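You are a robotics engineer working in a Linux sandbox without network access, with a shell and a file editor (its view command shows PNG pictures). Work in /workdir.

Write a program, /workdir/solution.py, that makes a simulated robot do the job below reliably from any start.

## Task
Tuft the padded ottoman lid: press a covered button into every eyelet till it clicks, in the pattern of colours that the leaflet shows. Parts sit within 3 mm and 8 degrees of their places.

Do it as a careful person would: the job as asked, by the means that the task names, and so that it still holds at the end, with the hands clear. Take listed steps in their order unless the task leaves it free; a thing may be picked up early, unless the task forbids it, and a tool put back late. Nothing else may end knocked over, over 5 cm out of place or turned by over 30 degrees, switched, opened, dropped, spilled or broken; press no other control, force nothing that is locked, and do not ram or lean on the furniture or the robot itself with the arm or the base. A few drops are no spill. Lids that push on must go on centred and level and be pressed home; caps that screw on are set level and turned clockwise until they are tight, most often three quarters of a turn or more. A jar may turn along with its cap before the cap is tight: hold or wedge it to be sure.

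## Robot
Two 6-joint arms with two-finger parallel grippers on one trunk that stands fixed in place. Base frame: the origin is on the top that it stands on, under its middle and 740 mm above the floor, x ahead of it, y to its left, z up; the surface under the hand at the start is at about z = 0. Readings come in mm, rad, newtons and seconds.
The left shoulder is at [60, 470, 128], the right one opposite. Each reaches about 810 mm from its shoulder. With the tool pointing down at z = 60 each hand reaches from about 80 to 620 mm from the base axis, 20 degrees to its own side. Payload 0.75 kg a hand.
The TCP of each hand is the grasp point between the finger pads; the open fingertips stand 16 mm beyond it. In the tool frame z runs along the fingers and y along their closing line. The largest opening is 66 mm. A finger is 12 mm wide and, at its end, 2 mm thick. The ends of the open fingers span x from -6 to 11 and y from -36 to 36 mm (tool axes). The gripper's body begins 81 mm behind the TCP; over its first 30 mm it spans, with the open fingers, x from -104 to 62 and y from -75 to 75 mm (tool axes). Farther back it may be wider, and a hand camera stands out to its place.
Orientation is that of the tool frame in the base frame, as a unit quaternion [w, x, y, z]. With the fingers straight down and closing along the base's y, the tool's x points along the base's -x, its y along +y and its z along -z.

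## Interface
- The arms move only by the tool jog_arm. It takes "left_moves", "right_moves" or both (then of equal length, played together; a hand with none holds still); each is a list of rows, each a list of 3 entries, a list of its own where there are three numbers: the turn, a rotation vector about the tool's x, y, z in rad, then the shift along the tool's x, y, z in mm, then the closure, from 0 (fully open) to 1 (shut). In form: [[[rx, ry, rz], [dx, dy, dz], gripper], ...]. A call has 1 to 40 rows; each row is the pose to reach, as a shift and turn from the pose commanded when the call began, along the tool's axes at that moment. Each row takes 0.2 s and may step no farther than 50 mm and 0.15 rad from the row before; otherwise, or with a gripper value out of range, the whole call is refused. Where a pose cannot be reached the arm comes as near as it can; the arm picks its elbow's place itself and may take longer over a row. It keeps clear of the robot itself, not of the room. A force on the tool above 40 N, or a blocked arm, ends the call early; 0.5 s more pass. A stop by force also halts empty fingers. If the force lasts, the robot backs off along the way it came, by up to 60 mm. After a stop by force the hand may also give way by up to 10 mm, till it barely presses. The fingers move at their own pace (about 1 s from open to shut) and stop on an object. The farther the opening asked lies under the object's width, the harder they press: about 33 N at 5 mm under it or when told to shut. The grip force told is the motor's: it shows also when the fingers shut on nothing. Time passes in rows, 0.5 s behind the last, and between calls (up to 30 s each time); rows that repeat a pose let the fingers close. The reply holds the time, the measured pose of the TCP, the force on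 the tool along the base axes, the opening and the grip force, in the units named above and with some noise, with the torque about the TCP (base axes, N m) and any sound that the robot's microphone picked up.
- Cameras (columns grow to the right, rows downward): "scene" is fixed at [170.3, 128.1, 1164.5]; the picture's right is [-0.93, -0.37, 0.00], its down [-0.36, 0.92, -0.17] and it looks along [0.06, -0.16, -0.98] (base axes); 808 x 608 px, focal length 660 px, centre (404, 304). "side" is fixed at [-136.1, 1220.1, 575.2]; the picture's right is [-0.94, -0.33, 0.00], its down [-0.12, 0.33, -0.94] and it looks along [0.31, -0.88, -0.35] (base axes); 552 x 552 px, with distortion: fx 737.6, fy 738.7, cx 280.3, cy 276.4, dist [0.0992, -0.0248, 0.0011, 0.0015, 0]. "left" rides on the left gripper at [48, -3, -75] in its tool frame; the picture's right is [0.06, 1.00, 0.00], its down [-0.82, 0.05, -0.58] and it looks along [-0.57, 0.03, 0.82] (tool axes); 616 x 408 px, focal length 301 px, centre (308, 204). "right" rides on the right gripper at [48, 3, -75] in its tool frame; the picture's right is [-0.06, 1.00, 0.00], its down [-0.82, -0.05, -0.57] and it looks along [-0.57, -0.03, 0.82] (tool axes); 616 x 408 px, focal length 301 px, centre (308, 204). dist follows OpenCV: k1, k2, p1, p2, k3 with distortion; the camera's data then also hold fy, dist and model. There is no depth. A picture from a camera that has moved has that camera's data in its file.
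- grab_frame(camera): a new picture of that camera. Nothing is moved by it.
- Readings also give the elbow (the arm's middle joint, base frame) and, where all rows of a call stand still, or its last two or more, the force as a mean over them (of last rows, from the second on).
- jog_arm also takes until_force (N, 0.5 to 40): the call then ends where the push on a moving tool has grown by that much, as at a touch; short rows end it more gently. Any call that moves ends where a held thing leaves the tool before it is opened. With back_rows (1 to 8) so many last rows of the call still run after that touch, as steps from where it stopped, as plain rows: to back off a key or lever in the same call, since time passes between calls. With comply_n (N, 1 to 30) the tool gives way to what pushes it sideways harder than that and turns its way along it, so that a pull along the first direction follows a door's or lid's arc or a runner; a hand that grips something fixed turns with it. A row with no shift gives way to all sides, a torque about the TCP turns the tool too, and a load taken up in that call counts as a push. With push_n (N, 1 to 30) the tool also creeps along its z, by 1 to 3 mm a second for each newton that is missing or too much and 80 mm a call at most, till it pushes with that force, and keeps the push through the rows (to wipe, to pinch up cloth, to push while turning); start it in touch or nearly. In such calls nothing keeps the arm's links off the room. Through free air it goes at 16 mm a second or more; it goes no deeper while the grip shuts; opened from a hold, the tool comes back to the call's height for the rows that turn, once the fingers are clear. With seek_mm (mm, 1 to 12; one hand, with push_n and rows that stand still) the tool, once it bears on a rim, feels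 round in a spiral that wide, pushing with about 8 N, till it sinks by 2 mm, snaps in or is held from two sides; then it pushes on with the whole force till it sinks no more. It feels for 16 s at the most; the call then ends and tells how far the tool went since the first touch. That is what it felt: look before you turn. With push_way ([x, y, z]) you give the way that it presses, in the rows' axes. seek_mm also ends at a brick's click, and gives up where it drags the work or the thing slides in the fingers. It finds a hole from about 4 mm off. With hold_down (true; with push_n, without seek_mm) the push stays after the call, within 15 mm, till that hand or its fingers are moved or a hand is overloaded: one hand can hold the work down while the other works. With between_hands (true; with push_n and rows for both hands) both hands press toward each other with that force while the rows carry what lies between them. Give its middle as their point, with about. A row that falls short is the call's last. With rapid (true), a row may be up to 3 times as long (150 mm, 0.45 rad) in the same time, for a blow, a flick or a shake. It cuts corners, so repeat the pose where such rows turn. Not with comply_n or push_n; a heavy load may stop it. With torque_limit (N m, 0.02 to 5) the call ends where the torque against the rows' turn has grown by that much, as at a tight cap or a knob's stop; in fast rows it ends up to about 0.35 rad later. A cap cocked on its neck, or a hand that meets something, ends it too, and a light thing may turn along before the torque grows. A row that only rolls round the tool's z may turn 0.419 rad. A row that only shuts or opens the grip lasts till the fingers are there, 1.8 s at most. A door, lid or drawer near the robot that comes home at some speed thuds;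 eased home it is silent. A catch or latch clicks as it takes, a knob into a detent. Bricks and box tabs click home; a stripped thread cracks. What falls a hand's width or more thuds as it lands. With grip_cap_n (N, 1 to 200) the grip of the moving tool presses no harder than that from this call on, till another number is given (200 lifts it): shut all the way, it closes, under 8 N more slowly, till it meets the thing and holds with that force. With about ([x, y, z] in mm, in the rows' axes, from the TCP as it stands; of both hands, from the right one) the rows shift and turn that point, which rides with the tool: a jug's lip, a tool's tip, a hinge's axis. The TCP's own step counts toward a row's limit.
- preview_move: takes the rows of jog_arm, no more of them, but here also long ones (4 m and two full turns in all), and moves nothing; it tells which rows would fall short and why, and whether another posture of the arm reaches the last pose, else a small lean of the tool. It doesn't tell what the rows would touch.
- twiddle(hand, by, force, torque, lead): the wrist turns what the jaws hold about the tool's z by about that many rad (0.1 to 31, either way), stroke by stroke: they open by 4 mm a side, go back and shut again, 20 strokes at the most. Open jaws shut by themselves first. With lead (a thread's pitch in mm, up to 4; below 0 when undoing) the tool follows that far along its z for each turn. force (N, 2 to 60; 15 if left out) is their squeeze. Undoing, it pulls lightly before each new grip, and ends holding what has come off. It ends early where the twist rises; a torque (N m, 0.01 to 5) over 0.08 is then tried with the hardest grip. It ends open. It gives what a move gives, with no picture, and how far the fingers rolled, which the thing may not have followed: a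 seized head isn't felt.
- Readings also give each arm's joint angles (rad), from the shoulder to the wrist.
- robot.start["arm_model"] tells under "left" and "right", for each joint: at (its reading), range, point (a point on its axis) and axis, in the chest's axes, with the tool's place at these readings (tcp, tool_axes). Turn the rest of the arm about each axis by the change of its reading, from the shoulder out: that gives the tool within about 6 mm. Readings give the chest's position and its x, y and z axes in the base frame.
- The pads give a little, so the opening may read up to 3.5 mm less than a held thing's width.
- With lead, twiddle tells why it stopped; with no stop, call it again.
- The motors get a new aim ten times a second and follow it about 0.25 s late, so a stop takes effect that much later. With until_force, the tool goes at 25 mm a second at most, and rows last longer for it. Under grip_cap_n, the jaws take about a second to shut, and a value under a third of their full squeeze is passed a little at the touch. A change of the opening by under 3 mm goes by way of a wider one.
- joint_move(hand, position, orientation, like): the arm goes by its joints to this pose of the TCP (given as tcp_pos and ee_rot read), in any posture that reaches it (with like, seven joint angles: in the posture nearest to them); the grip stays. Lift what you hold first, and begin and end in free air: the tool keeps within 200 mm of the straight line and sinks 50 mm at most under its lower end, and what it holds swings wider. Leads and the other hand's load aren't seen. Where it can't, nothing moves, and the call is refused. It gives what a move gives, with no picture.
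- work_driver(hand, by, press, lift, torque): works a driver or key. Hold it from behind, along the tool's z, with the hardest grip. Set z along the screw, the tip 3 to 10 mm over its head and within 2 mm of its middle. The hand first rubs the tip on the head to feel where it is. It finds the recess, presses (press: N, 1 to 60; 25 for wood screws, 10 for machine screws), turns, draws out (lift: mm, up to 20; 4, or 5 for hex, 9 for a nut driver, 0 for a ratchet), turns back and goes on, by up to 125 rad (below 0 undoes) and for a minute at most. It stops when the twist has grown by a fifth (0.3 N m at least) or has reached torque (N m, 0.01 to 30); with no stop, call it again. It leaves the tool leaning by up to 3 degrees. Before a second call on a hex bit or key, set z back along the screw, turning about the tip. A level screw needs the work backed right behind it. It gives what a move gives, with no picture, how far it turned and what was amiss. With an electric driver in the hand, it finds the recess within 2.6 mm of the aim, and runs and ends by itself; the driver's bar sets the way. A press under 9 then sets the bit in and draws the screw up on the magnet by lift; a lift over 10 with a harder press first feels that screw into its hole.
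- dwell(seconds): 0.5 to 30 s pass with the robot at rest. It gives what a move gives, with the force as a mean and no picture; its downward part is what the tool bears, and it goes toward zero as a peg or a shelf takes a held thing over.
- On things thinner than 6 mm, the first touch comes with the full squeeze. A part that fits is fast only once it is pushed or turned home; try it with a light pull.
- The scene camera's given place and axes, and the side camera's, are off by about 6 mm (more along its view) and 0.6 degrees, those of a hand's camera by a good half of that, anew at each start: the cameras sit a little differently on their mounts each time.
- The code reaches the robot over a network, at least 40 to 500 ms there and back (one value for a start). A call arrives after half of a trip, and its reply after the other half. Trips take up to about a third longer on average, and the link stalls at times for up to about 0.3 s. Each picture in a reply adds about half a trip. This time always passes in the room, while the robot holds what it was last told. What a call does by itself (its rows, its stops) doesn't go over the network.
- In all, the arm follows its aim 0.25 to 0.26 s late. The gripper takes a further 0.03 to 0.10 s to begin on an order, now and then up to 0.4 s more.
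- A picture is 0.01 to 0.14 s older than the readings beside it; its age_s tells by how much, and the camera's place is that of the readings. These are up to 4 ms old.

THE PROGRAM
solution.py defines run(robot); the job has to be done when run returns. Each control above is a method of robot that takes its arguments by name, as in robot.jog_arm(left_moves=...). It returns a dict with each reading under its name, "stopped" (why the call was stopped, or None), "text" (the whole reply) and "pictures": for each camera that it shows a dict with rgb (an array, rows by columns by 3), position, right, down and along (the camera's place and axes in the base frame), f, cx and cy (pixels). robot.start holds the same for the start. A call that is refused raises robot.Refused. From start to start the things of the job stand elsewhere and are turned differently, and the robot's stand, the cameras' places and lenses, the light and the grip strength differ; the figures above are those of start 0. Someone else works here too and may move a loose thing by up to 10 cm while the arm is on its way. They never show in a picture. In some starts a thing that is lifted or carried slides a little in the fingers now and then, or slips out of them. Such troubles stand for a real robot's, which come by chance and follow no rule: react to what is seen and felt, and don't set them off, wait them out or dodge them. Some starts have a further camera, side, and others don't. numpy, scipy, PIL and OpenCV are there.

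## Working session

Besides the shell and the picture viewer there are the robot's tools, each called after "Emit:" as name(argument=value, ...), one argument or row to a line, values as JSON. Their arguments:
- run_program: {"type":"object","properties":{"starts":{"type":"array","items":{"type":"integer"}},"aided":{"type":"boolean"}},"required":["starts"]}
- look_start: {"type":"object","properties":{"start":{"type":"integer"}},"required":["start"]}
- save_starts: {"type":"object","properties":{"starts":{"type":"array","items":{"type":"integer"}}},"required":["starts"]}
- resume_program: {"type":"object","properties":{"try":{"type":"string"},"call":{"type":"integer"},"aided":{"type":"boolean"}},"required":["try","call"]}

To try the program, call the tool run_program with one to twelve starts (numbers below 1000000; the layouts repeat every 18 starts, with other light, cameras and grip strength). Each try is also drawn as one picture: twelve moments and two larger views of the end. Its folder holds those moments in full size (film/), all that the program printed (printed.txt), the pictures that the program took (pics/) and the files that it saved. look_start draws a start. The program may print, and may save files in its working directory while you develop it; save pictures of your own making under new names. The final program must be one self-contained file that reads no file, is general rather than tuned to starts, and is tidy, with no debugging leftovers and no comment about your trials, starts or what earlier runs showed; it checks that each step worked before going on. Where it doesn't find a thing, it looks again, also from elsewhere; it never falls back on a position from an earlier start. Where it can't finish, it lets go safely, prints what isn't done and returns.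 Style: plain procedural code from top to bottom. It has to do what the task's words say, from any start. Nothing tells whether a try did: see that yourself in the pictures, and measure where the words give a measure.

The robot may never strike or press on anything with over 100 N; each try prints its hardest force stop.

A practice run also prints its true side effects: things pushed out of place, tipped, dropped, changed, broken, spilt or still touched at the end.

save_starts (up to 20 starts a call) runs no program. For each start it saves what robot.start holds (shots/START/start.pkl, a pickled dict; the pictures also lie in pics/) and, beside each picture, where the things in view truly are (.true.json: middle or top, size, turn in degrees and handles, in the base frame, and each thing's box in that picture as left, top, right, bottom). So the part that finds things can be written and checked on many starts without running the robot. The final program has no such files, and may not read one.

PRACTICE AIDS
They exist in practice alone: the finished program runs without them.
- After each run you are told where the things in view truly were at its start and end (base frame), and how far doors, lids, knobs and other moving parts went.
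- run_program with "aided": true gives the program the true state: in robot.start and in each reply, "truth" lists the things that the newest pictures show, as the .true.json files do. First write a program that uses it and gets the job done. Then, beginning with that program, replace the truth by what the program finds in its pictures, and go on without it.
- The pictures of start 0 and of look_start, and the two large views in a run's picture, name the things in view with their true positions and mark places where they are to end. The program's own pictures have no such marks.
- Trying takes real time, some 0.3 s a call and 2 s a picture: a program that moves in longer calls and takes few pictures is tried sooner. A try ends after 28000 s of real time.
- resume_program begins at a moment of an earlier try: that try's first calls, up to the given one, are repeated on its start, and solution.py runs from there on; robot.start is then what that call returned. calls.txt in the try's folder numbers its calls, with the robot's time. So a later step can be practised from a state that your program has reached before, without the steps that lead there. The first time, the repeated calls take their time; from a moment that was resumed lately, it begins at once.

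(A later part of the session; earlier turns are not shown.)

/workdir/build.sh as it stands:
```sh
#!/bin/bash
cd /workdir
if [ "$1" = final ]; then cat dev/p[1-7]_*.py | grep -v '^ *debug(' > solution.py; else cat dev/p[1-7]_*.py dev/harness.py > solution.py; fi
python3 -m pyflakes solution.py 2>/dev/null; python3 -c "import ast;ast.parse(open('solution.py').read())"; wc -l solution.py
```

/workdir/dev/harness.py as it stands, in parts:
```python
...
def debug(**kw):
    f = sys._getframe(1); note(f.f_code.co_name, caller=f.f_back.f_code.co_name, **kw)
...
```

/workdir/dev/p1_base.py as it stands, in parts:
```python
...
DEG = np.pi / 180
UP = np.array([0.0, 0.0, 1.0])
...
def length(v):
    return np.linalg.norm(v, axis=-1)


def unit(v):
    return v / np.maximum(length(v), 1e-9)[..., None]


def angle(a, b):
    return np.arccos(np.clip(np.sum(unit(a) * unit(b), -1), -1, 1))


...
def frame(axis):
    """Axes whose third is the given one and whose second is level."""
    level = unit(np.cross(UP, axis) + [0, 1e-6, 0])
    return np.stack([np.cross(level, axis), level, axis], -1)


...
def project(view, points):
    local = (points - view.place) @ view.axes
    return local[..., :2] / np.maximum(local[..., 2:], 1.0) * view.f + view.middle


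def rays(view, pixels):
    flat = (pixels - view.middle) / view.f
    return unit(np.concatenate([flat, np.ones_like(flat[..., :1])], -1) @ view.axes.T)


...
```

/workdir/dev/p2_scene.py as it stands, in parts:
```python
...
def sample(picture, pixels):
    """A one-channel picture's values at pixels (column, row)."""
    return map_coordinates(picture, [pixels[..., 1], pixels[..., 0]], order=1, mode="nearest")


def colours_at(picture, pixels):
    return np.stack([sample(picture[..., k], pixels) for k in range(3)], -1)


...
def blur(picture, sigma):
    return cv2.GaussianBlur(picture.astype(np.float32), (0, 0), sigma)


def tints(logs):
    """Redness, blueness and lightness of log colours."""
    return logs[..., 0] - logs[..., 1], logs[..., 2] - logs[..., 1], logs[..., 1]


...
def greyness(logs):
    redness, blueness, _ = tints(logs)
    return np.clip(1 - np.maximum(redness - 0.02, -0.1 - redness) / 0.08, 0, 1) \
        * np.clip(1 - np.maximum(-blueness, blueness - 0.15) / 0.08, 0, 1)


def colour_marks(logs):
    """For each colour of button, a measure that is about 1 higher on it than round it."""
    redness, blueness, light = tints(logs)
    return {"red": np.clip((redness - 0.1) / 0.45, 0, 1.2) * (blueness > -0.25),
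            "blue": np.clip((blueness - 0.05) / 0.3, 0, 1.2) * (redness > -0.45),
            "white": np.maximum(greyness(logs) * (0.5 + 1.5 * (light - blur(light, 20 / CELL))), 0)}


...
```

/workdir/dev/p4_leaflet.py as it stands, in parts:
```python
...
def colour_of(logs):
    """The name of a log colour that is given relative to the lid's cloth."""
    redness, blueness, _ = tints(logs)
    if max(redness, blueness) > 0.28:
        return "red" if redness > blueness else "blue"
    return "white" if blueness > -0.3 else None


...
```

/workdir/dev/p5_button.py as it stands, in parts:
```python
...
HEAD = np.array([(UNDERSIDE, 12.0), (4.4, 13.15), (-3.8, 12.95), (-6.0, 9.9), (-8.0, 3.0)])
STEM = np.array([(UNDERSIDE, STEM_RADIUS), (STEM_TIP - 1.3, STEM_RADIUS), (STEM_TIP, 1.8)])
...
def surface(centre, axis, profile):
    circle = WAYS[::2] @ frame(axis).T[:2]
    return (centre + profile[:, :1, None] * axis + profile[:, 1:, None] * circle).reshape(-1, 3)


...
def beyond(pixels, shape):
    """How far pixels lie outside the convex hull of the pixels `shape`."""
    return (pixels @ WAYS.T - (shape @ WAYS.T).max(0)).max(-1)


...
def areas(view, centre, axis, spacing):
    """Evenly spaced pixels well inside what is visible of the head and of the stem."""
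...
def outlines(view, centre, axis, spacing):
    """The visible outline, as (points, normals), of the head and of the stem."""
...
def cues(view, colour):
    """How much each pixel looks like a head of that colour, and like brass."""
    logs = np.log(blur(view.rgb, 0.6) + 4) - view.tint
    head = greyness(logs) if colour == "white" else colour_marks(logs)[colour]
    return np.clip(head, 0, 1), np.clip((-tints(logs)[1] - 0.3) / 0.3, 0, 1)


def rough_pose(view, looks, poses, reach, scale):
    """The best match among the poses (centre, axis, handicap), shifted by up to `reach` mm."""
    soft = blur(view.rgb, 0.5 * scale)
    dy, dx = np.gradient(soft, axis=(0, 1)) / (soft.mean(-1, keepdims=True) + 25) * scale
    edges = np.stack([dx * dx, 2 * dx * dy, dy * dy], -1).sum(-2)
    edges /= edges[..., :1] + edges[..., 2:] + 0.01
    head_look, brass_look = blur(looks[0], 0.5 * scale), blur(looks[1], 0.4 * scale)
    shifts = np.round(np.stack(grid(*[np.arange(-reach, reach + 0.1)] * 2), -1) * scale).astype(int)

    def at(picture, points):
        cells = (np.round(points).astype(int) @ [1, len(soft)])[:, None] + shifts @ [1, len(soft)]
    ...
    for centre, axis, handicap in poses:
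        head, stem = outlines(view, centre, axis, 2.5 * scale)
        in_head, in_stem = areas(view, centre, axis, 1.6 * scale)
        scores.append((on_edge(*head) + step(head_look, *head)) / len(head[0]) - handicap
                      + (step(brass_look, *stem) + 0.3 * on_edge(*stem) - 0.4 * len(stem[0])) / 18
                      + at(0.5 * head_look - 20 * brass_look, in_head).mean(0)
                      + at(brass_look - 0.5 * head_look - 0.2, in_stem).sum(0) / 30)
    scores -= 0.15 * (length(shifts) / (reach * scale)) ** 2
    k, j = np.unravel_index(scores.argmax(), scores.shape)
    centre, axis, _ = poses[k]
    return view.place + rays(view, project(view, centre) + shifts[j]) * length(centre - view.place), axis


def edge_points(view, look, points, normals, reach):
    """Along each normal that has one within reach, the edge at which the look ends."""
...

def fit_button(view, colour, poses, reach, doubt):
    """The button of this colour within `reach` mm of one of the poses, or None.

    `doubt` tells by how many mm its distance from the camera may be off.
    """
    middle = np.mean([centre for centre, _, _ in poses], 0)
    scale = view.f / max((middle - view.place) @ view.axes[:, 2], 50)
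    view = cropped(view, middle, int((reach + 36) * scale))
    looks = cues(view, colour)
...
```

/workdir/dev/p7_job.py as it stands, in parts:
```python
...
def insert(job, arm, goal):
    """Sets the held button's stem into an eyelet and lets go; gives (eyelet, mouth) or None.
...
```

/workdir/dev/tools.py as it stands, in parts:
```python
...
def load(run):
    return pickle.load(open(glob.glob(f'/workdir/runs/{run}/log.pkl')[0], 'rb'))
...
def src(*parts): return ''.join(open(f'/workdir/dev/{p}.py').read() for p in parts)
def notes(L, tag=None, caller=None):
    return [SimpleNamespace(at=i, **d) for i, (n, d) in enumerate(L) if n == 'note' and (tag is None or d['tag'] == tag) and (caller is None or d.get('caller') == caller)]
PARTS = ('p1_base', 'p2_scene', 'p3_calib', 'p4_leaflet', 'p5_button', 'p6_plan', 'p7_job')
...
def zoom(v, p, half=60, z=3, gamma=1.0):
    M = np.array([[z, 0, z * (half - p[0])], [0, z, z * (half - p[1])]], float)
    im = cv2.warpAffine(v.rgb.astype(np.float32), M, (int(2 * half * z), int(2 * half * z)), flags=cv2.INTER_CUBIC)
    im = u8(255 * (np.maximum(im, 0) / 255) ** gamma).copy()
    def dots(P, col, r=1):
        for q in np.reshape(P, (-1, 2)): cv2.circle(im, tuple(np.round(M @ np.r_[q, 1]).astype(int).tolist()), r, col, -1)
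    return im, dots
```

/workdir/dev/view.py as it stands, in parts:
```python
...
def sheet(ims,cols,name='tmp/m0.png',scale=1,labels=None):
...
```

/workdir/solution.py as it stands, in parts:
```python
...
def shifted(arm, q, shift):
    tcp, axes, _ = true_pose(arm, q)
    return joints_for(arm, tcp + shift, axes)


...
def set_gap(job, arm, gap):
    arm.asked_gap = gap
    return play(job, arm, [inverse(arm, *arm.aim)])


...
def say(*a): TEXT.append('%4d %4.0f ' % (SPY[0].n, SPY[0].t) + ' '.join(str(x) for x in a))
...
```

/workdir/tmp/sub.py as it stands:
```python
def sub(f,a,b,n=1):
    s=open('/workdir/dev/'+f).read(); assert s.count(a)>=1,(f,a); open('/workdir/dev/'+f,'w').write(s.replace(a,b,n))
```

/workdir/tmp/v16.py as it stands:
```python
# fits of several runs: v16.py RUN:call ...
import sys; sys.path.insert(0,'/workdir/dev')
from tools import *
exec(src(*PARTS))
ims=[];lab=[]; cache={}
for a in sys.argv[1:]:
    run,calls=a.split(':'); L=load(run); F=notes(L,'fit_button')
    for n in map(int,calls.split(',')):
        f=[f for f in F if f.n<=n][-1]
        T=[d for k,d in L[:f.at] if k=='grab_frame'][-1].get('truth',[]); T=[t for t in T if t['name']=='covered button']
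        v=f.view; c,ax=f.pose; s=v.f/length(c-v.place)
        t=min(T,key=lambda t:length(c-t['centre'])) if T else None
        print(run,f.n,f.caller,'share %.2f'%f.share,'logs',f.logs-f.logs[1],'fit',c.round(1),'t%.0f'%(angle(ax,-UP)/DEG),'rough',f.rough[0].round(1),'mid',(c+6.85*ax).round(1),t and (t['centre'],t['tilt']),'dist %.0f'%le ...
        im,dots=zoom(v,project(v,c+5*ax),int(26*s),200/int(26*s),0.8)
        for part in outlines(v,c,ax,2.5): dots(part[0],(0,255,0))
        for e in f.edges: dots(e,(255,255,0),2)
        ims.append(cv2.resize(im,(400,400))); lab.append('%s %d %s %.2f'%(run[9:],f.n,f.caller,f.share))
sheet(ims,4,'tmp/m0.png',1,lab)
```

```bash
cd /workdir; cat > tmp/t31.py <<'E'
# truth of the buttons near a place over a range of calls: RUN a b x y
import sys; sys.path.insert(0,'/workdir/dev')
from tools import *
run=sys.argv[1]; a,b,x,y=map(int,sys.argv[2:6]); L=load(run)
for k,d in L:
    if k!='note' and a<=d['n']<=b:
        T=[(t['centre'],t.get('tilt')) for t in d.get('truth',[]) if t['name']=='covered button' and np.hypot(t['centre'][0]-x,t['centre'][1]-y)<110]
        print(d['n'],k[:4],d['kw'].get('camera',''),d.get('time_s'),d.get('left_finger_gap'),d.get('right_finger_gap'),T if k=='grab_frame' else '')
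E
python3 tmp/t31.py 018_start1008 74 88 458 324; sed -n '/^  74/,/^  86/p' runs/018_start1008/trace.txt | cut -c1-150;  python3 tmp/t31.py 018_start1029 300 314 524 278;  python3 tmp/tr.py 018_start1029 018_start1020| grep -B1 -A2 '!F'
```

```text
74 grab scene None None None [([458.0, 324.0, 20.0], 10), ([537.0, 257.0, 15.0], 0)]
75 jog_  190.9 66.2 65.9 
76 grab left None None None [([458.0, 324.0, 20.0], 10), ([537.0, 257.0, 15.0], 0)]
77 jog_  195.1 45.8 65.9 
78 grab left None None None [([458.0, 324.0, 20.0], 10), ([537.0, 257.0, 15.0], 0)]
79 jog_  197.6 35.2 65.9 
80 jog_  199.8 35.2 65.9 
81 jog_  201.1 0.1 65.9 
82 jog_  202.7 34.8 65.9 
83 jog_  204.4 35.1 65.9 
84 jog_  211.2 35.1 65.9 
85 join  212.1 35.1 65.9 
86 grab scene None None None [([506.0, 327.0, 12.0], 180), ([537.0, 257.0, 15.0], 0)]
87 jog_  219.4 65.6 65.9 
88 grab left None None None [([506.0, 327.0, 12.0], 180), ([537.0, 257.0, 15.0], 0)]
  74  182 ---- work_on red [464. 322.  22.] score 0.74 loose 11 seated 1
  76  191 inspect True left red [461.1 320.9  24.6] t0 y173
  79  198 line_up True [-0.9  0.6 -0. ]
  80  200 descend 1.0 [ 1.2 -0.8]
  83  204 pick False left [ 1.  0. 12.] s23 y0.00 rim gap 35 cost 4.2 direct True -> 35.1
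  86  212 ---- work_on red [500. 314.  22.] score 0.72 loose 12 seated 1
300 jog_  643.4 0.0 0.0 
301 jog_  649.5 0.0 0.0 
302 join  650.4 0.0 0.0 
303 grab scene None None None [([609.0, 276.0, 15.0], 0), ([529.0, 319.0, 15.0], 0)]
304 jog_  657.7 66.1 0.0 
305 grab left None None None [([609.0, 276.0, 15.0], 0), ([529.0, 319.0, 15.0], 0)]
306 jog_  661.3 46.0 0.0 
307 grab left None None None [([609.0, 276.0, 15.0], 0), ([529.0, 276.0, 12.0], 180)]
308 jog_  668.4 46.0 0.0 
309 join  669.3 46.0 0.0 
310 grab scene None None None [([609.0, 276.0, 15.0], 0), ([529.0, 276.0, 12.0], 180)]
311 jog_  676.1 66.3 0.0 
312 jog_  679.0 66.3 0.0 
313 grab left None None None [([609.0, 276.0, 15.0], 0), ([529.0, 276.0, 12.0], 180)]
314 jog_  685.0 45.8 0.0 
280 w [ 470 -326  22] Ir:t0 d-2 m20 Pr23 m20 H9 d2 d8 PRESS
303 w [526 326 22] Il:t1 Pl23!F(46.0)
310 w [132 296 22] Il:t0 d-1 m22 Pl23 m22 H7 d1 d8 PRESS
334 w [606 284 22] Il:t0 d-1 m22 Pl23 m21 H12 d-1 d8 PRESS
--
319 w [ 146 -264  22] Ir:t1 d-1 m22 Pr23 m22 H0 d1 d6 PRESS
344 w [128 -88 22] Ir:t1 d1 m21 Pr23 m20 H9 d1 press!F
364 w [ 389.6 -121.7  57 ] Ir:t1 d8 PRESS
375 w [364 218 22] Il:t94 d0 m115 Pl113X LAY m115 d4
```

```bash
cd /workdir; export OMP_NUM_THREADS=1; python3 tmp/v16.py 018_start1020:361 018_start1030:365 018_start1008:449,451,453,455 018_start1021:403; sed -n '/^ 439/,/^ 462/p' runs/018_start1008/trace.txt | cut -c1-150
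```

```text
018_start1020 361 press share 0.41 logs [-0.04  0.    0.09] fit [ 389.5 -122.3   53.5] t1 rough [ 390.6 -121.9   50.9] mid [ 389.6 -122.3   46.6] ([386.0, -124.0, 41.0], 0) dist 124
018_start1030 365 measure_hold share 0.23 logs [ 0.04  0.   -0.01] fit [ 296.9 -126.5   68.4] t44 rough [ 295.3 -124.1   70.5] mid [ 296.3 -121.7   63.5] ([296.0, -127.0, 64.0], 2) dist 100
018_start1008 449 measure_hold share 0.50 logs [-0.04  0.    0.08] fit [ 186.  -244.3   69.2] t1 rough [ 186.7 -244.1   68.8] mid [ 185.9 -244.3   62.3] ([182.0, -246.0, 55.0], 1) dist 99
018_start1008 451 measure_hold share 0.60 logs [-0.03  0.    0.08] fit [ 284.2 -125.1   74.1] t9 rough [ 284.8 -125.4   73.2] mid [ 283.3 -125.7   67.3] ([281.0, -125.0, 61.0], 1) dist 98
018_start1008 453 measure_hold share 0.62 logs [-0.02  0.    0.08] fit [345.5 -82.7  69. ] t30 rough [343.  -82.9  69.8] mid [342.4 -84.2  63.1] ([344.0, -81.0, 61.0], 8) dist 100
018_start1008 455 measure_hold share 0.83 logs [-0.03  0.    0.08] fit [ 138.1 -172.7   40.5] t16 rough [ 139.  -172.8   39.4] mid [ 139.  -174.3   33.9] ([142.0, -176.0, 33.0], 19) dist 100
018_start1021 403 inspect share 0.51 logs [-0.13  0.    0.14] fit [  28.6 -602.5   28.1] t85 rough [  27.7 -600.5   13.9] mid [  21.8 -602.7   27.5] ([135.0, -323.0, 15.0], 0) dist 193
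 439 1030 ---- work_on white [ 180. -248.   22.] score 1.41 loose 3 seated 10
 442 1038 inspect True right white [ 181.  -245.9   19. ] t1 y179
 445 1046 line_up True [-0.1 -0.3 -1.6]
 446 1048 descend 1.1 [-0.3  0.6]
 449 1051 measure_hold True [-5.4  0.6  7.6] s22 y0.00
 449 1051 pick True right [ 1.  0. 12.] s23 y0.00 rim gap 46 cost 0.4 direct True -> 24.5
 451 1054 measure_hold True [-4.5  0.2  7.2] s30 y-0.01
 451 1054 find_mouth None
 453 1057 measure_hold True [-1.9  0.4 11.3] s60 y0.02
 453 1057 hover None
 453 1057 plan_lay_down True
 455 1066 measure_hold True [ 1.1  0.3 12.1] s19 y-0.00
 456 1069 descend 2.3 [-1.4  4.4]
 462 1081 ---- work_on white [108. -64.  22.] score 1.25 loose 3 seated 10
```

View /workdir/tmp/m0.png

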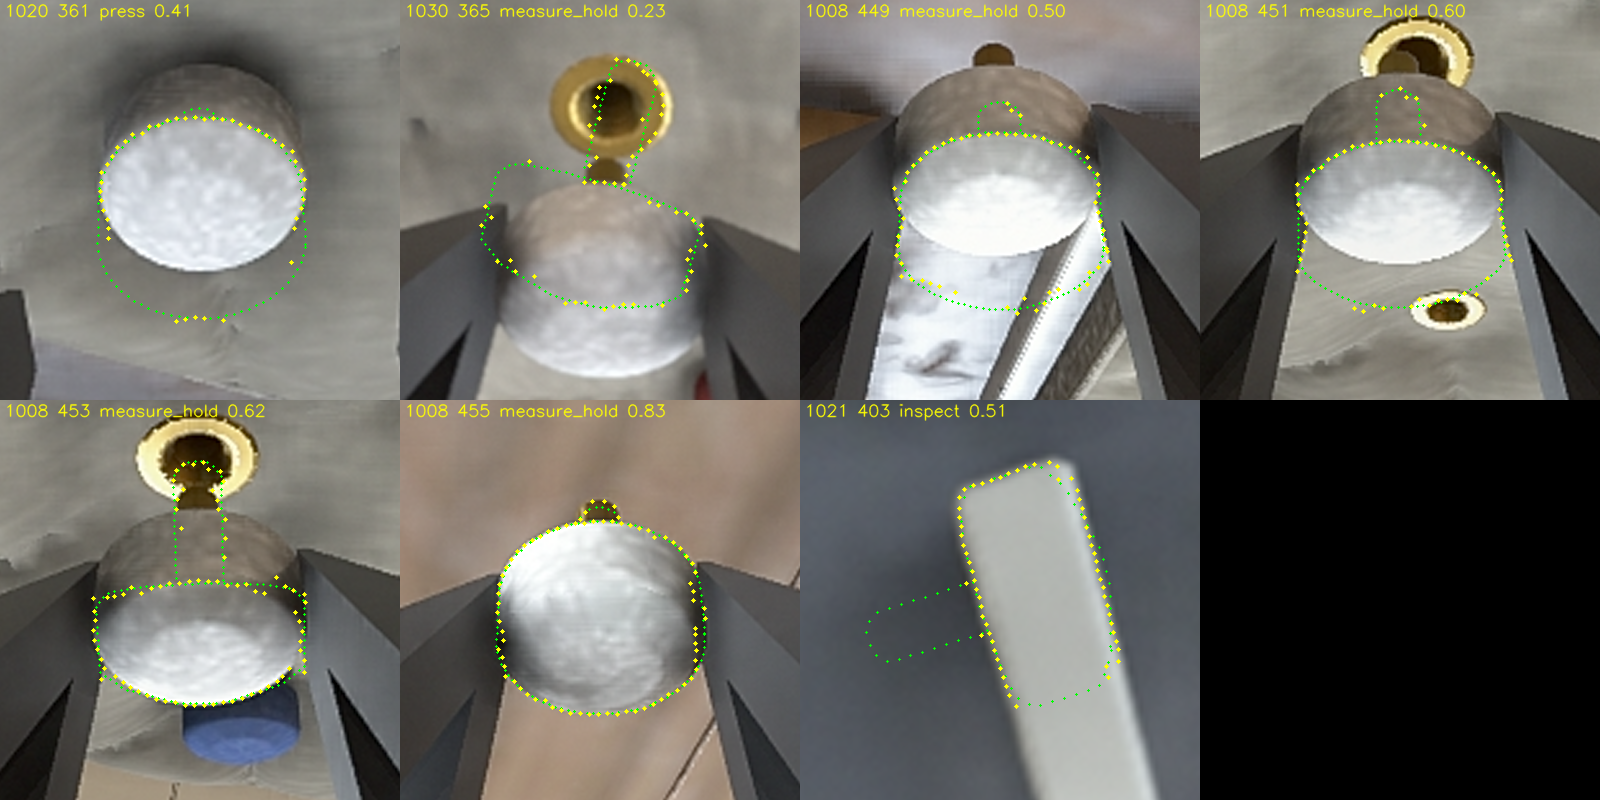

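```bash
cd /workdir; export OMP_NUM_THREADS=1 OPENBLAS_NUM_THREADS=1; cat > tmp/ds.py <<'E'
# dataset of the logged fits with truth
import sys,os; sys.path.insert(0,'/workdir/dev')
from tools import *
exec(src(*PARTS))
D=[]
for run in sys.argv[1:]:
    L=load(run); F=notes(L,'fit_button'); rows=[]
    for f in F:
        T=[d for k,d in L[:f.at] if k=='grab_frame'][-1].get('truth',[]); T=[t for t in T if t['name']=='covered button']
        c,ax=f.pose; mid=c+6.85*ax
        t=min(T,key=lambda t:length(mid-t['centre'])) if T else None
        want=np.mean([p[0] for p in f.poses],0)
        if t is None or length(want-t['centre'])>26: t=None
        f.true=t and np.array(t['centre']); f.tilt=t and t['tilt']; f.run=run; f.mid=mid
        rows.append(f)
    G=[f for f in rows if f.true is not None and f.share>0.6]
    A=np.array([np.r_[1,f.true[:2]/300] for f in G]); B=np.array([f.mid-f.true for f in G])
    w=np.ones(len(G))
    for _ in range(10):
        M=np.linalg.lstsq(A*w[:,None],B*w[:,None],rcond=None)[0]; w=1/np.sqrt(1+(length(A@M-B)/2)**2)
    for f in rows:
        if f.true is not None: f.true=f.true+np.r_[1,f.true[:2]/300]@M
    D+=rows
pickle.dump(D,open('tmp/fits.pkl','wb')); print(len(D),sum(f.colour=='white' for f in D),sum(f.true is None for f in D))
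E
python3 tmp/ds.py $(ls -d runs/01[78]_*|xargs -n1 basename); cat > tmp/ev.py <<'E'
# ev.py TAG [variant.py] : refit all white (or all) logged fits
import sys,os; sys.path.insert(0,'/workdir/dev')
from tools import *
import tools
from multiprocessing import Pool
exec(src(*PARTS))
if len(sys.argv)>2 and sys.argv[2]!='-': exec(open(sys.argv[2]).read())
cols=sys.argv[3].split(',') if len(sys.argv)>3 else ['white']
D=[f for f in pickle.load(open('tmp/fits.pkl','rb')) if f.colour in cols]
D=[f for k,f in enumerate(D) if not (f.caller=='measure_hold' and len(f.poses)>30)]
cropped=lambda v,*a: v
def one(k):
    f=D[k]; v=SimpleNamespace(**vars(f.view)); v.rgb=v.rgb.astype(np.float32)
    r=fit_button(v,f.colour,f.poses,f.reach,f.doubt); d=tools.DBG
    return dict(ok=r is not None,stemless=r and r.stemless,pose=d['pose'],share=d['share'],edges=d['edges'])
t=time.time()
with Pool(2) as p: R=p.map(one,range(len(D)),8)
bad=[];rej=[];fp=[];errs=[]
for k,(f,r) in enumerate(zip(D,R)):
    c,ax=r['pose']
    if f.true is None:
        if r['ok'] and not (r['stemless'] and angle(ax,-UP)>30*DEG): fp.append(k)
        continue
    e=c+6.85*ax-f.true; s=unit(f.true-f.view.place); lat=length(e-s*(e@s)); dt=abs(angle(ax,-UP)/DEG-f.tilt)
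    r['lat'],r['dt']=lat,dt
    if not r['ok']: rej.append(k)
    elif lat>4.5 or dt>14: bad.append(k)
    else: errs.append((lat,dt,r['share']))
errs=np.array(errs)
print(sys.argv[1],'n',len(D),'bad',len(bad),'rejected',len(rej),'false',len(fp),'lat',errs[:,0].mean().round(3),'dt',errs[:,1].mean().round(2),np.percentile(errs[:,1],95).round(1),'share',np.percentile(errs[:,2],[1,5,50]),'%.0fs'%(time.time()-t))
pickle.dump((R,bad,rej,fp),open('tmp/ev_%s.pkl'%sys.argv[1],'wb'))
ims=[];lab=[]
for tag,ks in (('BAD',bad),('REJ',rej),('FP',fp)):
  for k in ks:
    f,r=D[k],R[k]; v=f.view; c,ax=r['pose']; s=v.f/length(c-v.place)
    im,dots=zoom(v,project(v,c+5*ax),int(26*s),130/int(26*s),0.8)
    for part in outlines(v,c,ax,2.5): dots(part[0],(0,255,0))
    ims.append(cv2.resize(im,(260,260))); lab.append('%s %s %d %s %.2f l%.1f t%.0f'%(tag,f.run[9:],f.n,f.caller[:2],r['share'],r.get('lat',0),r.get('dt',0)))
if ims: sheet(ims[:30],6,'tmp/m0.png',1,lab[:30])
E
python3 tmp/ev.py base
```

```text
1743 802 7
base n 798 bad 25 rejected 6 false 0 lat 1.261 dt 1.09 3.0 share [0.65 0.72 0.91] 150s
```

View /workdir/tmp/m0.png

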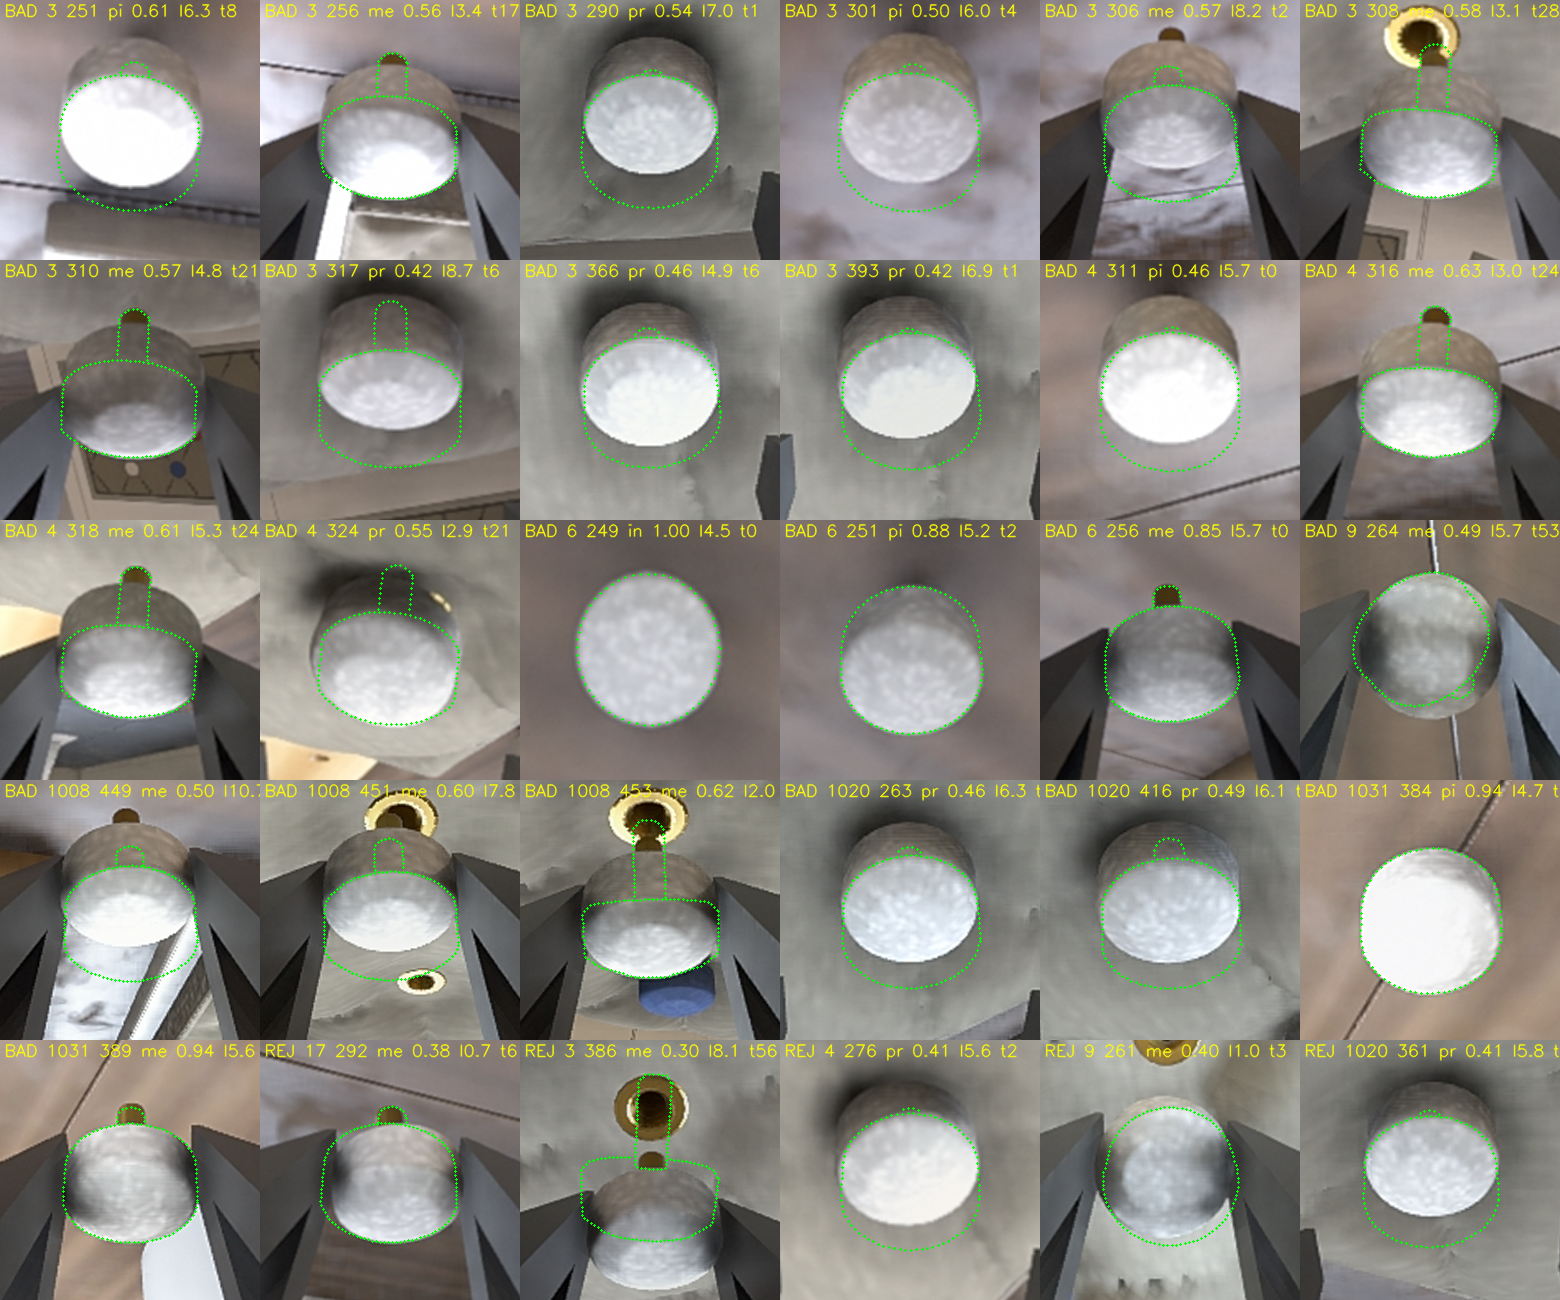

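```bash
cd /workdir; export OMP_NUM_THREADS=1 OPENBLAS_NUM_THREADS=1; cat > tmp/b1.py <<'E'
def cues(view, colour):
    logs = np.log(blur(view.rgb, 0.6) + 4) - view.tint
    head = 0*greyness(logs) if colour == "white" else colour_marks(logs)[colour]
    return np.clip(head, 0, 1), np.clip((-tints(logs)[1] - 0.3) / 0.3, 0, 1)
E
cat > tmp/b2.py <<'E'
def cues(view, colour):
    logs = np.log(blur(view.rgb, 0.6) + 4) - view.tint
    light=logs[...,1]
    head = 0.5*greyness(logs)*np.clip(0.3+(light-np.median(light))/0.6,0,1) if colour == "white" else colour_marks(logs)[colour]
    return np.clip(head, 0, 1), np.clip((-tints(logs)[1] - 0.3) / 0.3, 0, 1)
E
cat > tmp/b3.py <<'E'
def cues(view, colour):
    logs = np.log(blur(view.rgb, 0.6) + 4) - view.tint
    head = 0.35*greyness(logs) if colour == "white" else colour_marks(logs)[colour]
    return np.clip(head, 0, 1), np.clip((-tints(logs)[1] - 0.3) / 0.3, 0, 1)
E
for v in b1 b2 b3; do python3 tmp/ev.py $v tmp/$v.py; cp tmp/m0.png tmp/m_$v.png; done
```

```text
b1 n 798 bad 10 rejected 3 false 0 lat 1.252 dt 1.09 2.9 share [0.68 0.77 0.92] 97s
b2 n 798 bad 14 rejected 3 false 0 lat 1.254 dt 1.07 2.9 share [0.68 0.76 0.91] 115s
b3 n 798 bad 12 rejected 4 false 0 lat 1.251 dt 1.08 2.9 share [0.69 0.76 0.91] 112s
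```

View /workdir/tmp/m_b1.png

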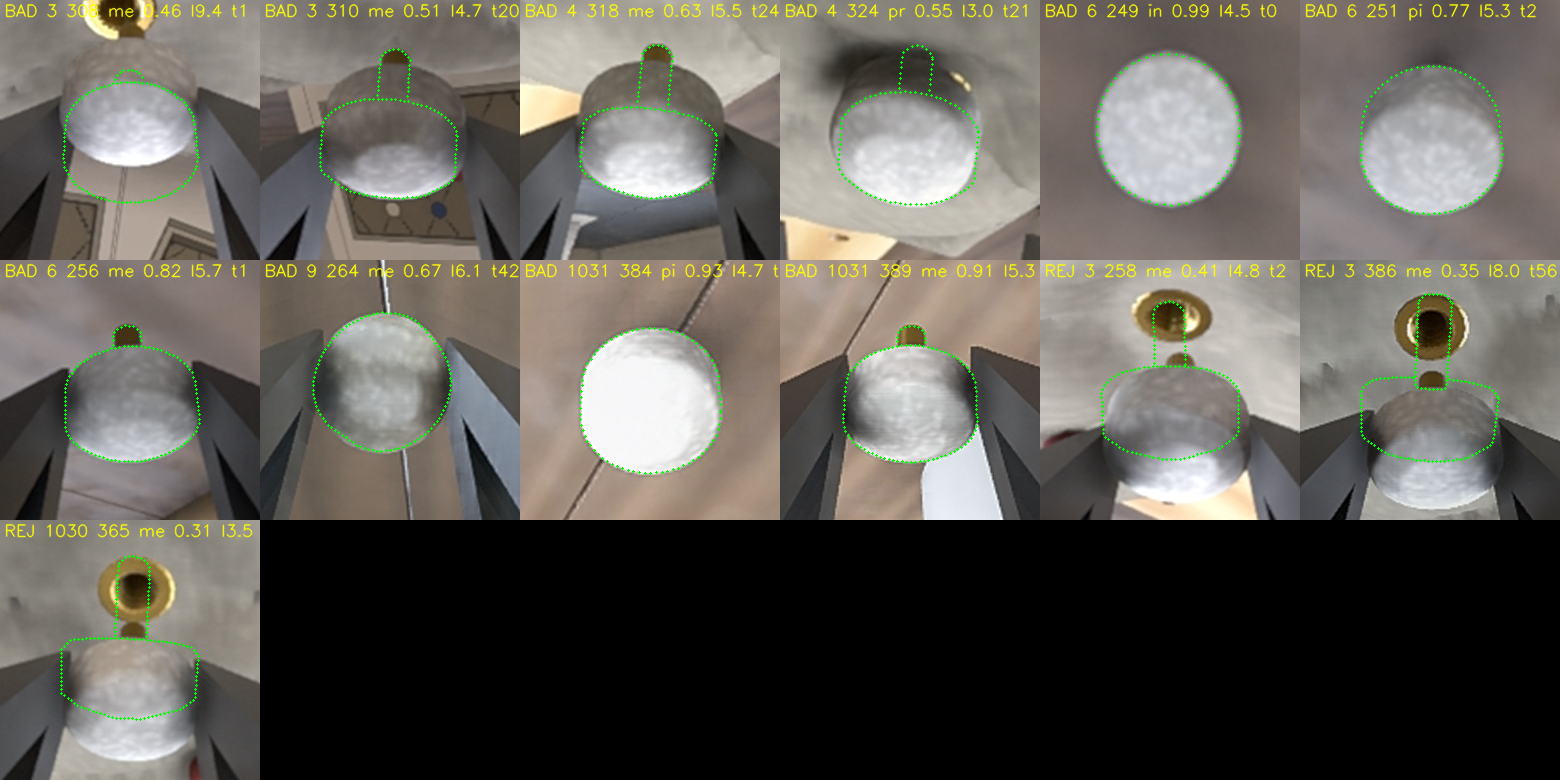

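```bash
cd /workdir; export OMP_NUM_THREADS=1 OPENBLAS_NUM_THREADS=1; cp -r dev bak/dev_e; cat > tmp/e.py <<'E'
import sys; sys.path.insert(0,'tmp')
from sub import sub
f='p5_button.py'
sub(f,'''    """How much each pixel looks like a head of that colour, and like brass."""
    logs = np.log(blur(view.rgb, 0.6) + 4) - view.tint
    head = greyness(logs) if colour == "white" else colour_marks(logs)[colour]
''','''    """How much each pixel looks like a head of that colour, and like brass.

    A white head takes on the colours round it, so only its edges tell.
    """
    logs = np.log(blur(view.rgb, 0.6) + 4) - view.tint
    head = colour_marks(logs)[colour] * (colour != "white")
''')
sub(f,'''def rough_pose(view, looks, poses, reach, scale):
    """The best match among the poses (centre, axis, handicap), shifted by up to `reach` mm."""
''','''def rough_poses(view, looks, poses, reach, scale):
    """The best few unlike matches among the poses (centre, axis, handicap), shifted by up to `reach`."""
''')
sub(f,'''    k, j = np.unravel_index(scores.argmax(), scores.shape)
    centre, axis, _ = poses[k]
    return view.place + rays(view, project(view, centre) + shifts[j]) * length(centre - view.place), axis
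''','''    axes, best = np.array([axis for _, axis, _ in poses]), []
    for _ in range(4):
        k, j = np.unravel_index(scores.argmax(), scores.shape)
        centre, axis, _ = poses[k]
        ray = rays(view, project(view, centre) + shifts[j])
        best.append((view.place + ray * length(centre - view.place), axis))
        scores[np.outer(angle(axes, axis) < 22 * DEG, length(shifts - shifts[j]) < 3.5 * scale)] = -np.inf
    return best
''')
s=open('/workdir/dev/'+f).read(); i=s.index('def fit_button(')
s=s[:i]+'''def refined(view, looks, centre, axis, doubt, scale):
    """The pose fitted to the picture's edges, and the share of the head's outline that lies on one."""
    sight = frame(unit(centre - view.place))

    def pose(x):
        return centre + sight @ (x[:3] * [3, 3, doubt]), unit(axis + frame(axis)[:, :2] @ x[3:] * 3 * DEG)

    def misses(x, edges):
        return [beyond(points, project(view, surface(*pose(x), profile))) / scale
                for points, profile in zip(edges, (HEAD, STEM))]

    def softened(x, edges):
        miss = np.concatenate(misses(x, edges)) / 0.3
        return np.r_[np.sign(miss) * np.sqrt(np.log1p(miss ** 2)), x]

    x = np.zeros(5)
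    for within in (1.8, 1.2, 0.8):
        parts = outlines(view, *pose(x), 1.2 * scale)
        edges = [edge_points(view, look, *part, within * scale) for look, part in zip(looks, parts)]
        x = least_squares(softened, x, args=(edges,), max_nfev=10).x
    return pose(x), np.sum(np.abs(misses(x, edges)[0]) < 0.35) / len(parts[0][0])


def fit_button(view, colour, poses, reach, doubt):
    """The button of this colour within `reach` mm of one of the poses, or None.

    `doubt` tells by how many mm its distance from the camera may be off.
    """
    middle = np.mean([centre for centre, _, _ in poses], 0)
    scale = view.f / max((middle - view.place) @ view.axes[:, 2], 50)
    view = cropped(view, middle, int((reach + 36) * scale))
    looks = cues(view, colour)
    pose, share = None, -1.0
    for centre, axis in rough_poses(view, looks, poses, reach, scale):
        if share < 0.7:
            other, other_share = refined(view, looks, centre, axis, doubt, scale)
            if other_share > share + 0.1:
                pose, share = other, other_share
    head = outlines(view, *pose, 1.2 * scale)[0][0]
    logs = np.log(np.median(colours_at(view.rgb, (head + head.mean(0)) / 2), 0) + 4) - view.tint
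    debug(view=view, edges=[], share=share, logs=logs, pose=pose, rough=pose, colour=colour, poses=poses, reach=reach, doubt=doubt)
    if share < 0.42 or colour_of(logs) != colour:
        return None
    brass = sample(looks[1], areas(view, *pose, scale)[1])
    return SimpleNamespace(centre=pose[0], axis=pose[1], stemless=len(brass) > 25 and brass.mean() < 0.15)
'''
open('/workdir/dev/'+f,'w').write(s)
E
python3 tmp/e.py; python3 tmp/ev.py c1; cp tmp/m0.png tmp/m_c1.png;  python3 tmp/ev.py c1rb - red,blue
```

```text
c1 n 798 bad 9 rejected 0 false 0 lat 1.263 dt 1.09 2.9 share [0.69 0.77 0.92] 136s
c1rb n 941 bad 7 rejected 0 false 0 lat 1.327 dt 0.9 2.6 share [0.85 0.89 0.99] 144s
```

View /workdir/tmp/m_c1.png

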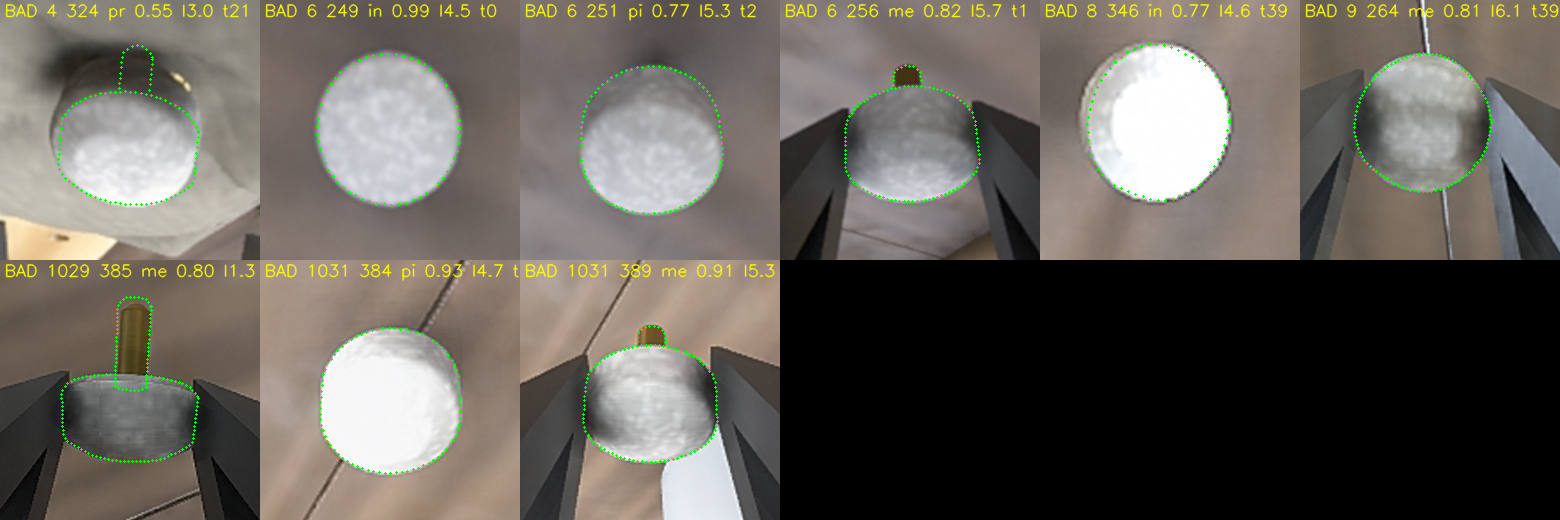

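View /workdir/tmp/m0.png

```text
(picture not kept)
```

```bash
cd /workdir; export OMP_NUM_THREADS=1 OPENBLAS_NUM_THREADS=1; grep -n 'def rough_poses\|def refined' dev/p5_button.py; sed 's/0.35\*/0.2*/' tmp/b3.py > tmp/b4.py; for v in b3 b4; do python3 tmp/ev.py c_$v tmp/$v.py; cp tmp/m0.png tmp/m_$v.png; done; cat > tmp/cmp.py <<'E'
import sys; sys.path.insert(0,'/workdir/dev')
from tools import *
D=[f for f in pickle.load(open('tmp/fits.pkl','rb')) if f.colour=='white']
D=[f for k,f in enumerate(D) if not (f.caller=='measure_hold' and len(f.poses)>30)]
for tag in sys.argv[1:]:
    R,bad,rej,fp=pickle.load(open('tmp/ev_%s.pkl'%tag,'rb'))
    print(tag,[(D[k].run[9:],D[k].n,D[k].caller[:2],round(R[k]['dt']),round(R[k]['lat'],1),round(R[k]['share'],2)) for k in range(len(D)) if D[k].true is not None and (R[k]['dt']>8 or R[k]['lat']>6 or R[k]['share']<0.62)])
E
python3 tmp/cmp.py c1 c_b4 c_b3 | sed 's/np.float64//g'
```

```text
102:def rough_poses(view, looks, poses, reach, scale):
156:def refined(view, looks, centre, axis, doubt, scale):
c_b3 n 798 bad 10 rejected 0 false 0 lat 1.26 dt 1.09 2.9 share [0.69 0.76 0.91] 94s
c_b4 n 798 bad 9 rejected 0 false 0 lat 1.26 dt 1.07 2.9 share [0.71 0.77 0.91] 91s
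c1 [('4', 324, 'pr', 21, (3.0), (0.55)), ('8', 346, 'in', 39, (4.6), (0.77)), ('9', 264, 'me', 39, (6.1), (0.81)), ('1021', 478, 'pi', 8, (1.0), (1.0)), ('1029', 385, 'me', 24, (1.3), (0.8))]
c_b4 [('3', 308, 'me', 29, (2.7), (0.53)), ('4', 324, 'pr', 21, (3.0), (0.56)), ('8', 346, 'in', 39, (4.6), (0.77)), ('9', 264, 'me', 39, (6.0), (0.86)), ('1009', 253, 'me', 0, (2.6), (0.61)), ('1021', 478, 'pi', 8, (1.0), (1.0))]
c_b3 [('3', 308, 'me', 28, (3.2), (0.61)), ('4', 318, 'me', 24, (5.4), (0.6)), ('4', 324, 'pr', 21, (3.1), (0.56)), ('8', 346, 'in', 39, (4.6), (0.77)), ('9', 264, 'me', 39, (6.2), (0.8)), ('1009', 253, 'me', 0, (2.6), (0.61)), ('1021', 478, 'pi', 8, (1.0), (1.0))]
```

```bash
cd /workdir; export OMP_NUM_THREADS=1 OPENBLAS_NUM_THREADS=1; cat > tmp/t32.py <<'E'
import sys; sys.path.insert(0,'/workdir/dev')
from tools import *
exec(src(*PARTS))
D=pickle.load(open('tmp/fits.pkl','rb'))
for run,n in (('8',346),('1029',385),('9',264),('4',324),('3',308),('1009',253)):
    f=[f for f in D if f.run[9:]==run and f.n==n][0]; v=SimpleNamespace(**vars(f.view)); v.rgb=v.rgb.astype(np.float32)
    middle=np.mean([p[0] for p in f.poses],0); scale=v.f/((middle-v.place)@v.axes[:,2]); looks=cues(v,f.colour)
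    out=[]
    for c,a in rough_poses(v,looks,f.poses,f.reach,scale):
        (c2,a2),sh=refined(v,looks,c,a,f.doubt,scale); out.append('t%.0f->%.0f %.2f'%(angle(a,-UP)/DEG,angle(a2,-UP)/DEG,sh))
    print(run,n,'true',f.tilt,'old %.0f'%(angle(f.pose[1],-UP)/DEG),out)
E
python3 tmp/t32.py; python3 tmp/tr.py 017_start8 | grep -A2 '^34[0-9]'
```

```text
8 346 true 0 old 1 ['t0->0 0.64', 't44->39 0.77', 't44->37 0.82', 't44->36 0.85']
1029 385 true 98 old 97 ['t98->97 0.69', 't123->122 0.80', 't153->152 0.30', 't128->124 0.33']
9 264 true 10 old 63 ['t56->52 0.67', 't56->49 0.81', 't56->56 0.23', 't56->60 0.50']
4 324 true 22 old 1 ['t0->1 0.55', 't0->1 0.31', 't0->1 0.26', 't0->2 0.48']
3 308 true 3 old 31 ['t5->4 0.46', 't10->11 0.61', 't20->8 0.76', 't55->57 0.41']
1009 253 true 1 old 1 ['t1->1 0.64', 't10->17 0.49', 't10->12 0.28', 't40->39 0.37']
343 w [146 198 22] Il:t1 d-1 m30 Pr30 m30 H3 d7 m35 H3 d1 d8 PRESS
379 w [118 258 22] Il:t0 d0 m23 Pl23 m22 H5 d4 d4 d7 PRESS
```

```bash
cd /workdir; export OMP_NUM_THREADS=1 OPENBLAS_NUM_THREADS=1; cat > tmp/e.py <<'E'
import sys; sys.path.insert(0,'tmp')
from sub import sub
f='p5_button.py'
sub(f,'''        if share < 0.7:
            other, other_share = refined(view, looks, centre, axis, doubt, scale)
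            if other_share > share + 0.1:
                pose, share = other, other_share
''','''        other, other_share = refined(view, looks, centre, axis, doubt, scale)
        if other_share > share + 0.1:
            pose, share = other, other_share
        if share > 0.635:
            break
''')
sub(f,'share > 0.635','share > 0.63')
E
python3 tmp/e.py; python3 tmp/ev.py c2; python3 tmp/cmp.py c2 | sed 's/np.float64//g'
```

```text
c2 n 798 bad 7 rejected 0 false 0 lat 1.263 dt 1.1 2.9 share [0.68 0.77 0.92] 105s
c2 [('4', 324, 'pr', 21, (3.0), (0.55)), ('9', 264, 'me', 42, (6.1), (0.67)), ('1020', 377, 'in', 9, (1.6), (0.68)), ('1021', 478, 'pi', 8, (1.0), (1.0))]
```

```bash
cd /workdir; ./build.sh; cat > dev/drop.py <<'E'

# ---- practice only: drop some buttons over the lid
_travel = travel
DROPS = SimpleNamespace(n=0, rng=np.random.default_rng(int(time.time()) % 1000))
def travel(job, arm, goal, gap=None):
    if arm.held is not None and sys._getframe(1).f_code.co_name == 'hover':
        DROPS.n += 1
        if DROPS.n in (2, 7, 12, 15):
            shift = np.r_[DROPS.rng.uniform(-35, 35, 2), DROPS.rng.uniform(5, 45)] * (DROPS.n != 7)
            r = _travel(job, arm, shifted(arm, goal, shift))
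            set_gap(job, arm, 40.0); set_gap(job, arm, 0.0); say('DROP', shift)
            return r
    return _travel(job, arm, goal, gap)
E
cat dev/drop.py >> solution.py; cat > tmp/show.py <<'E'
import sys,re
for run in sys.argv[1:]:
    print(run, open(f'/workdir/runs/{run}/printed.txt').read().strip()[-250:])
E
```

```text
1776 solution.py
```

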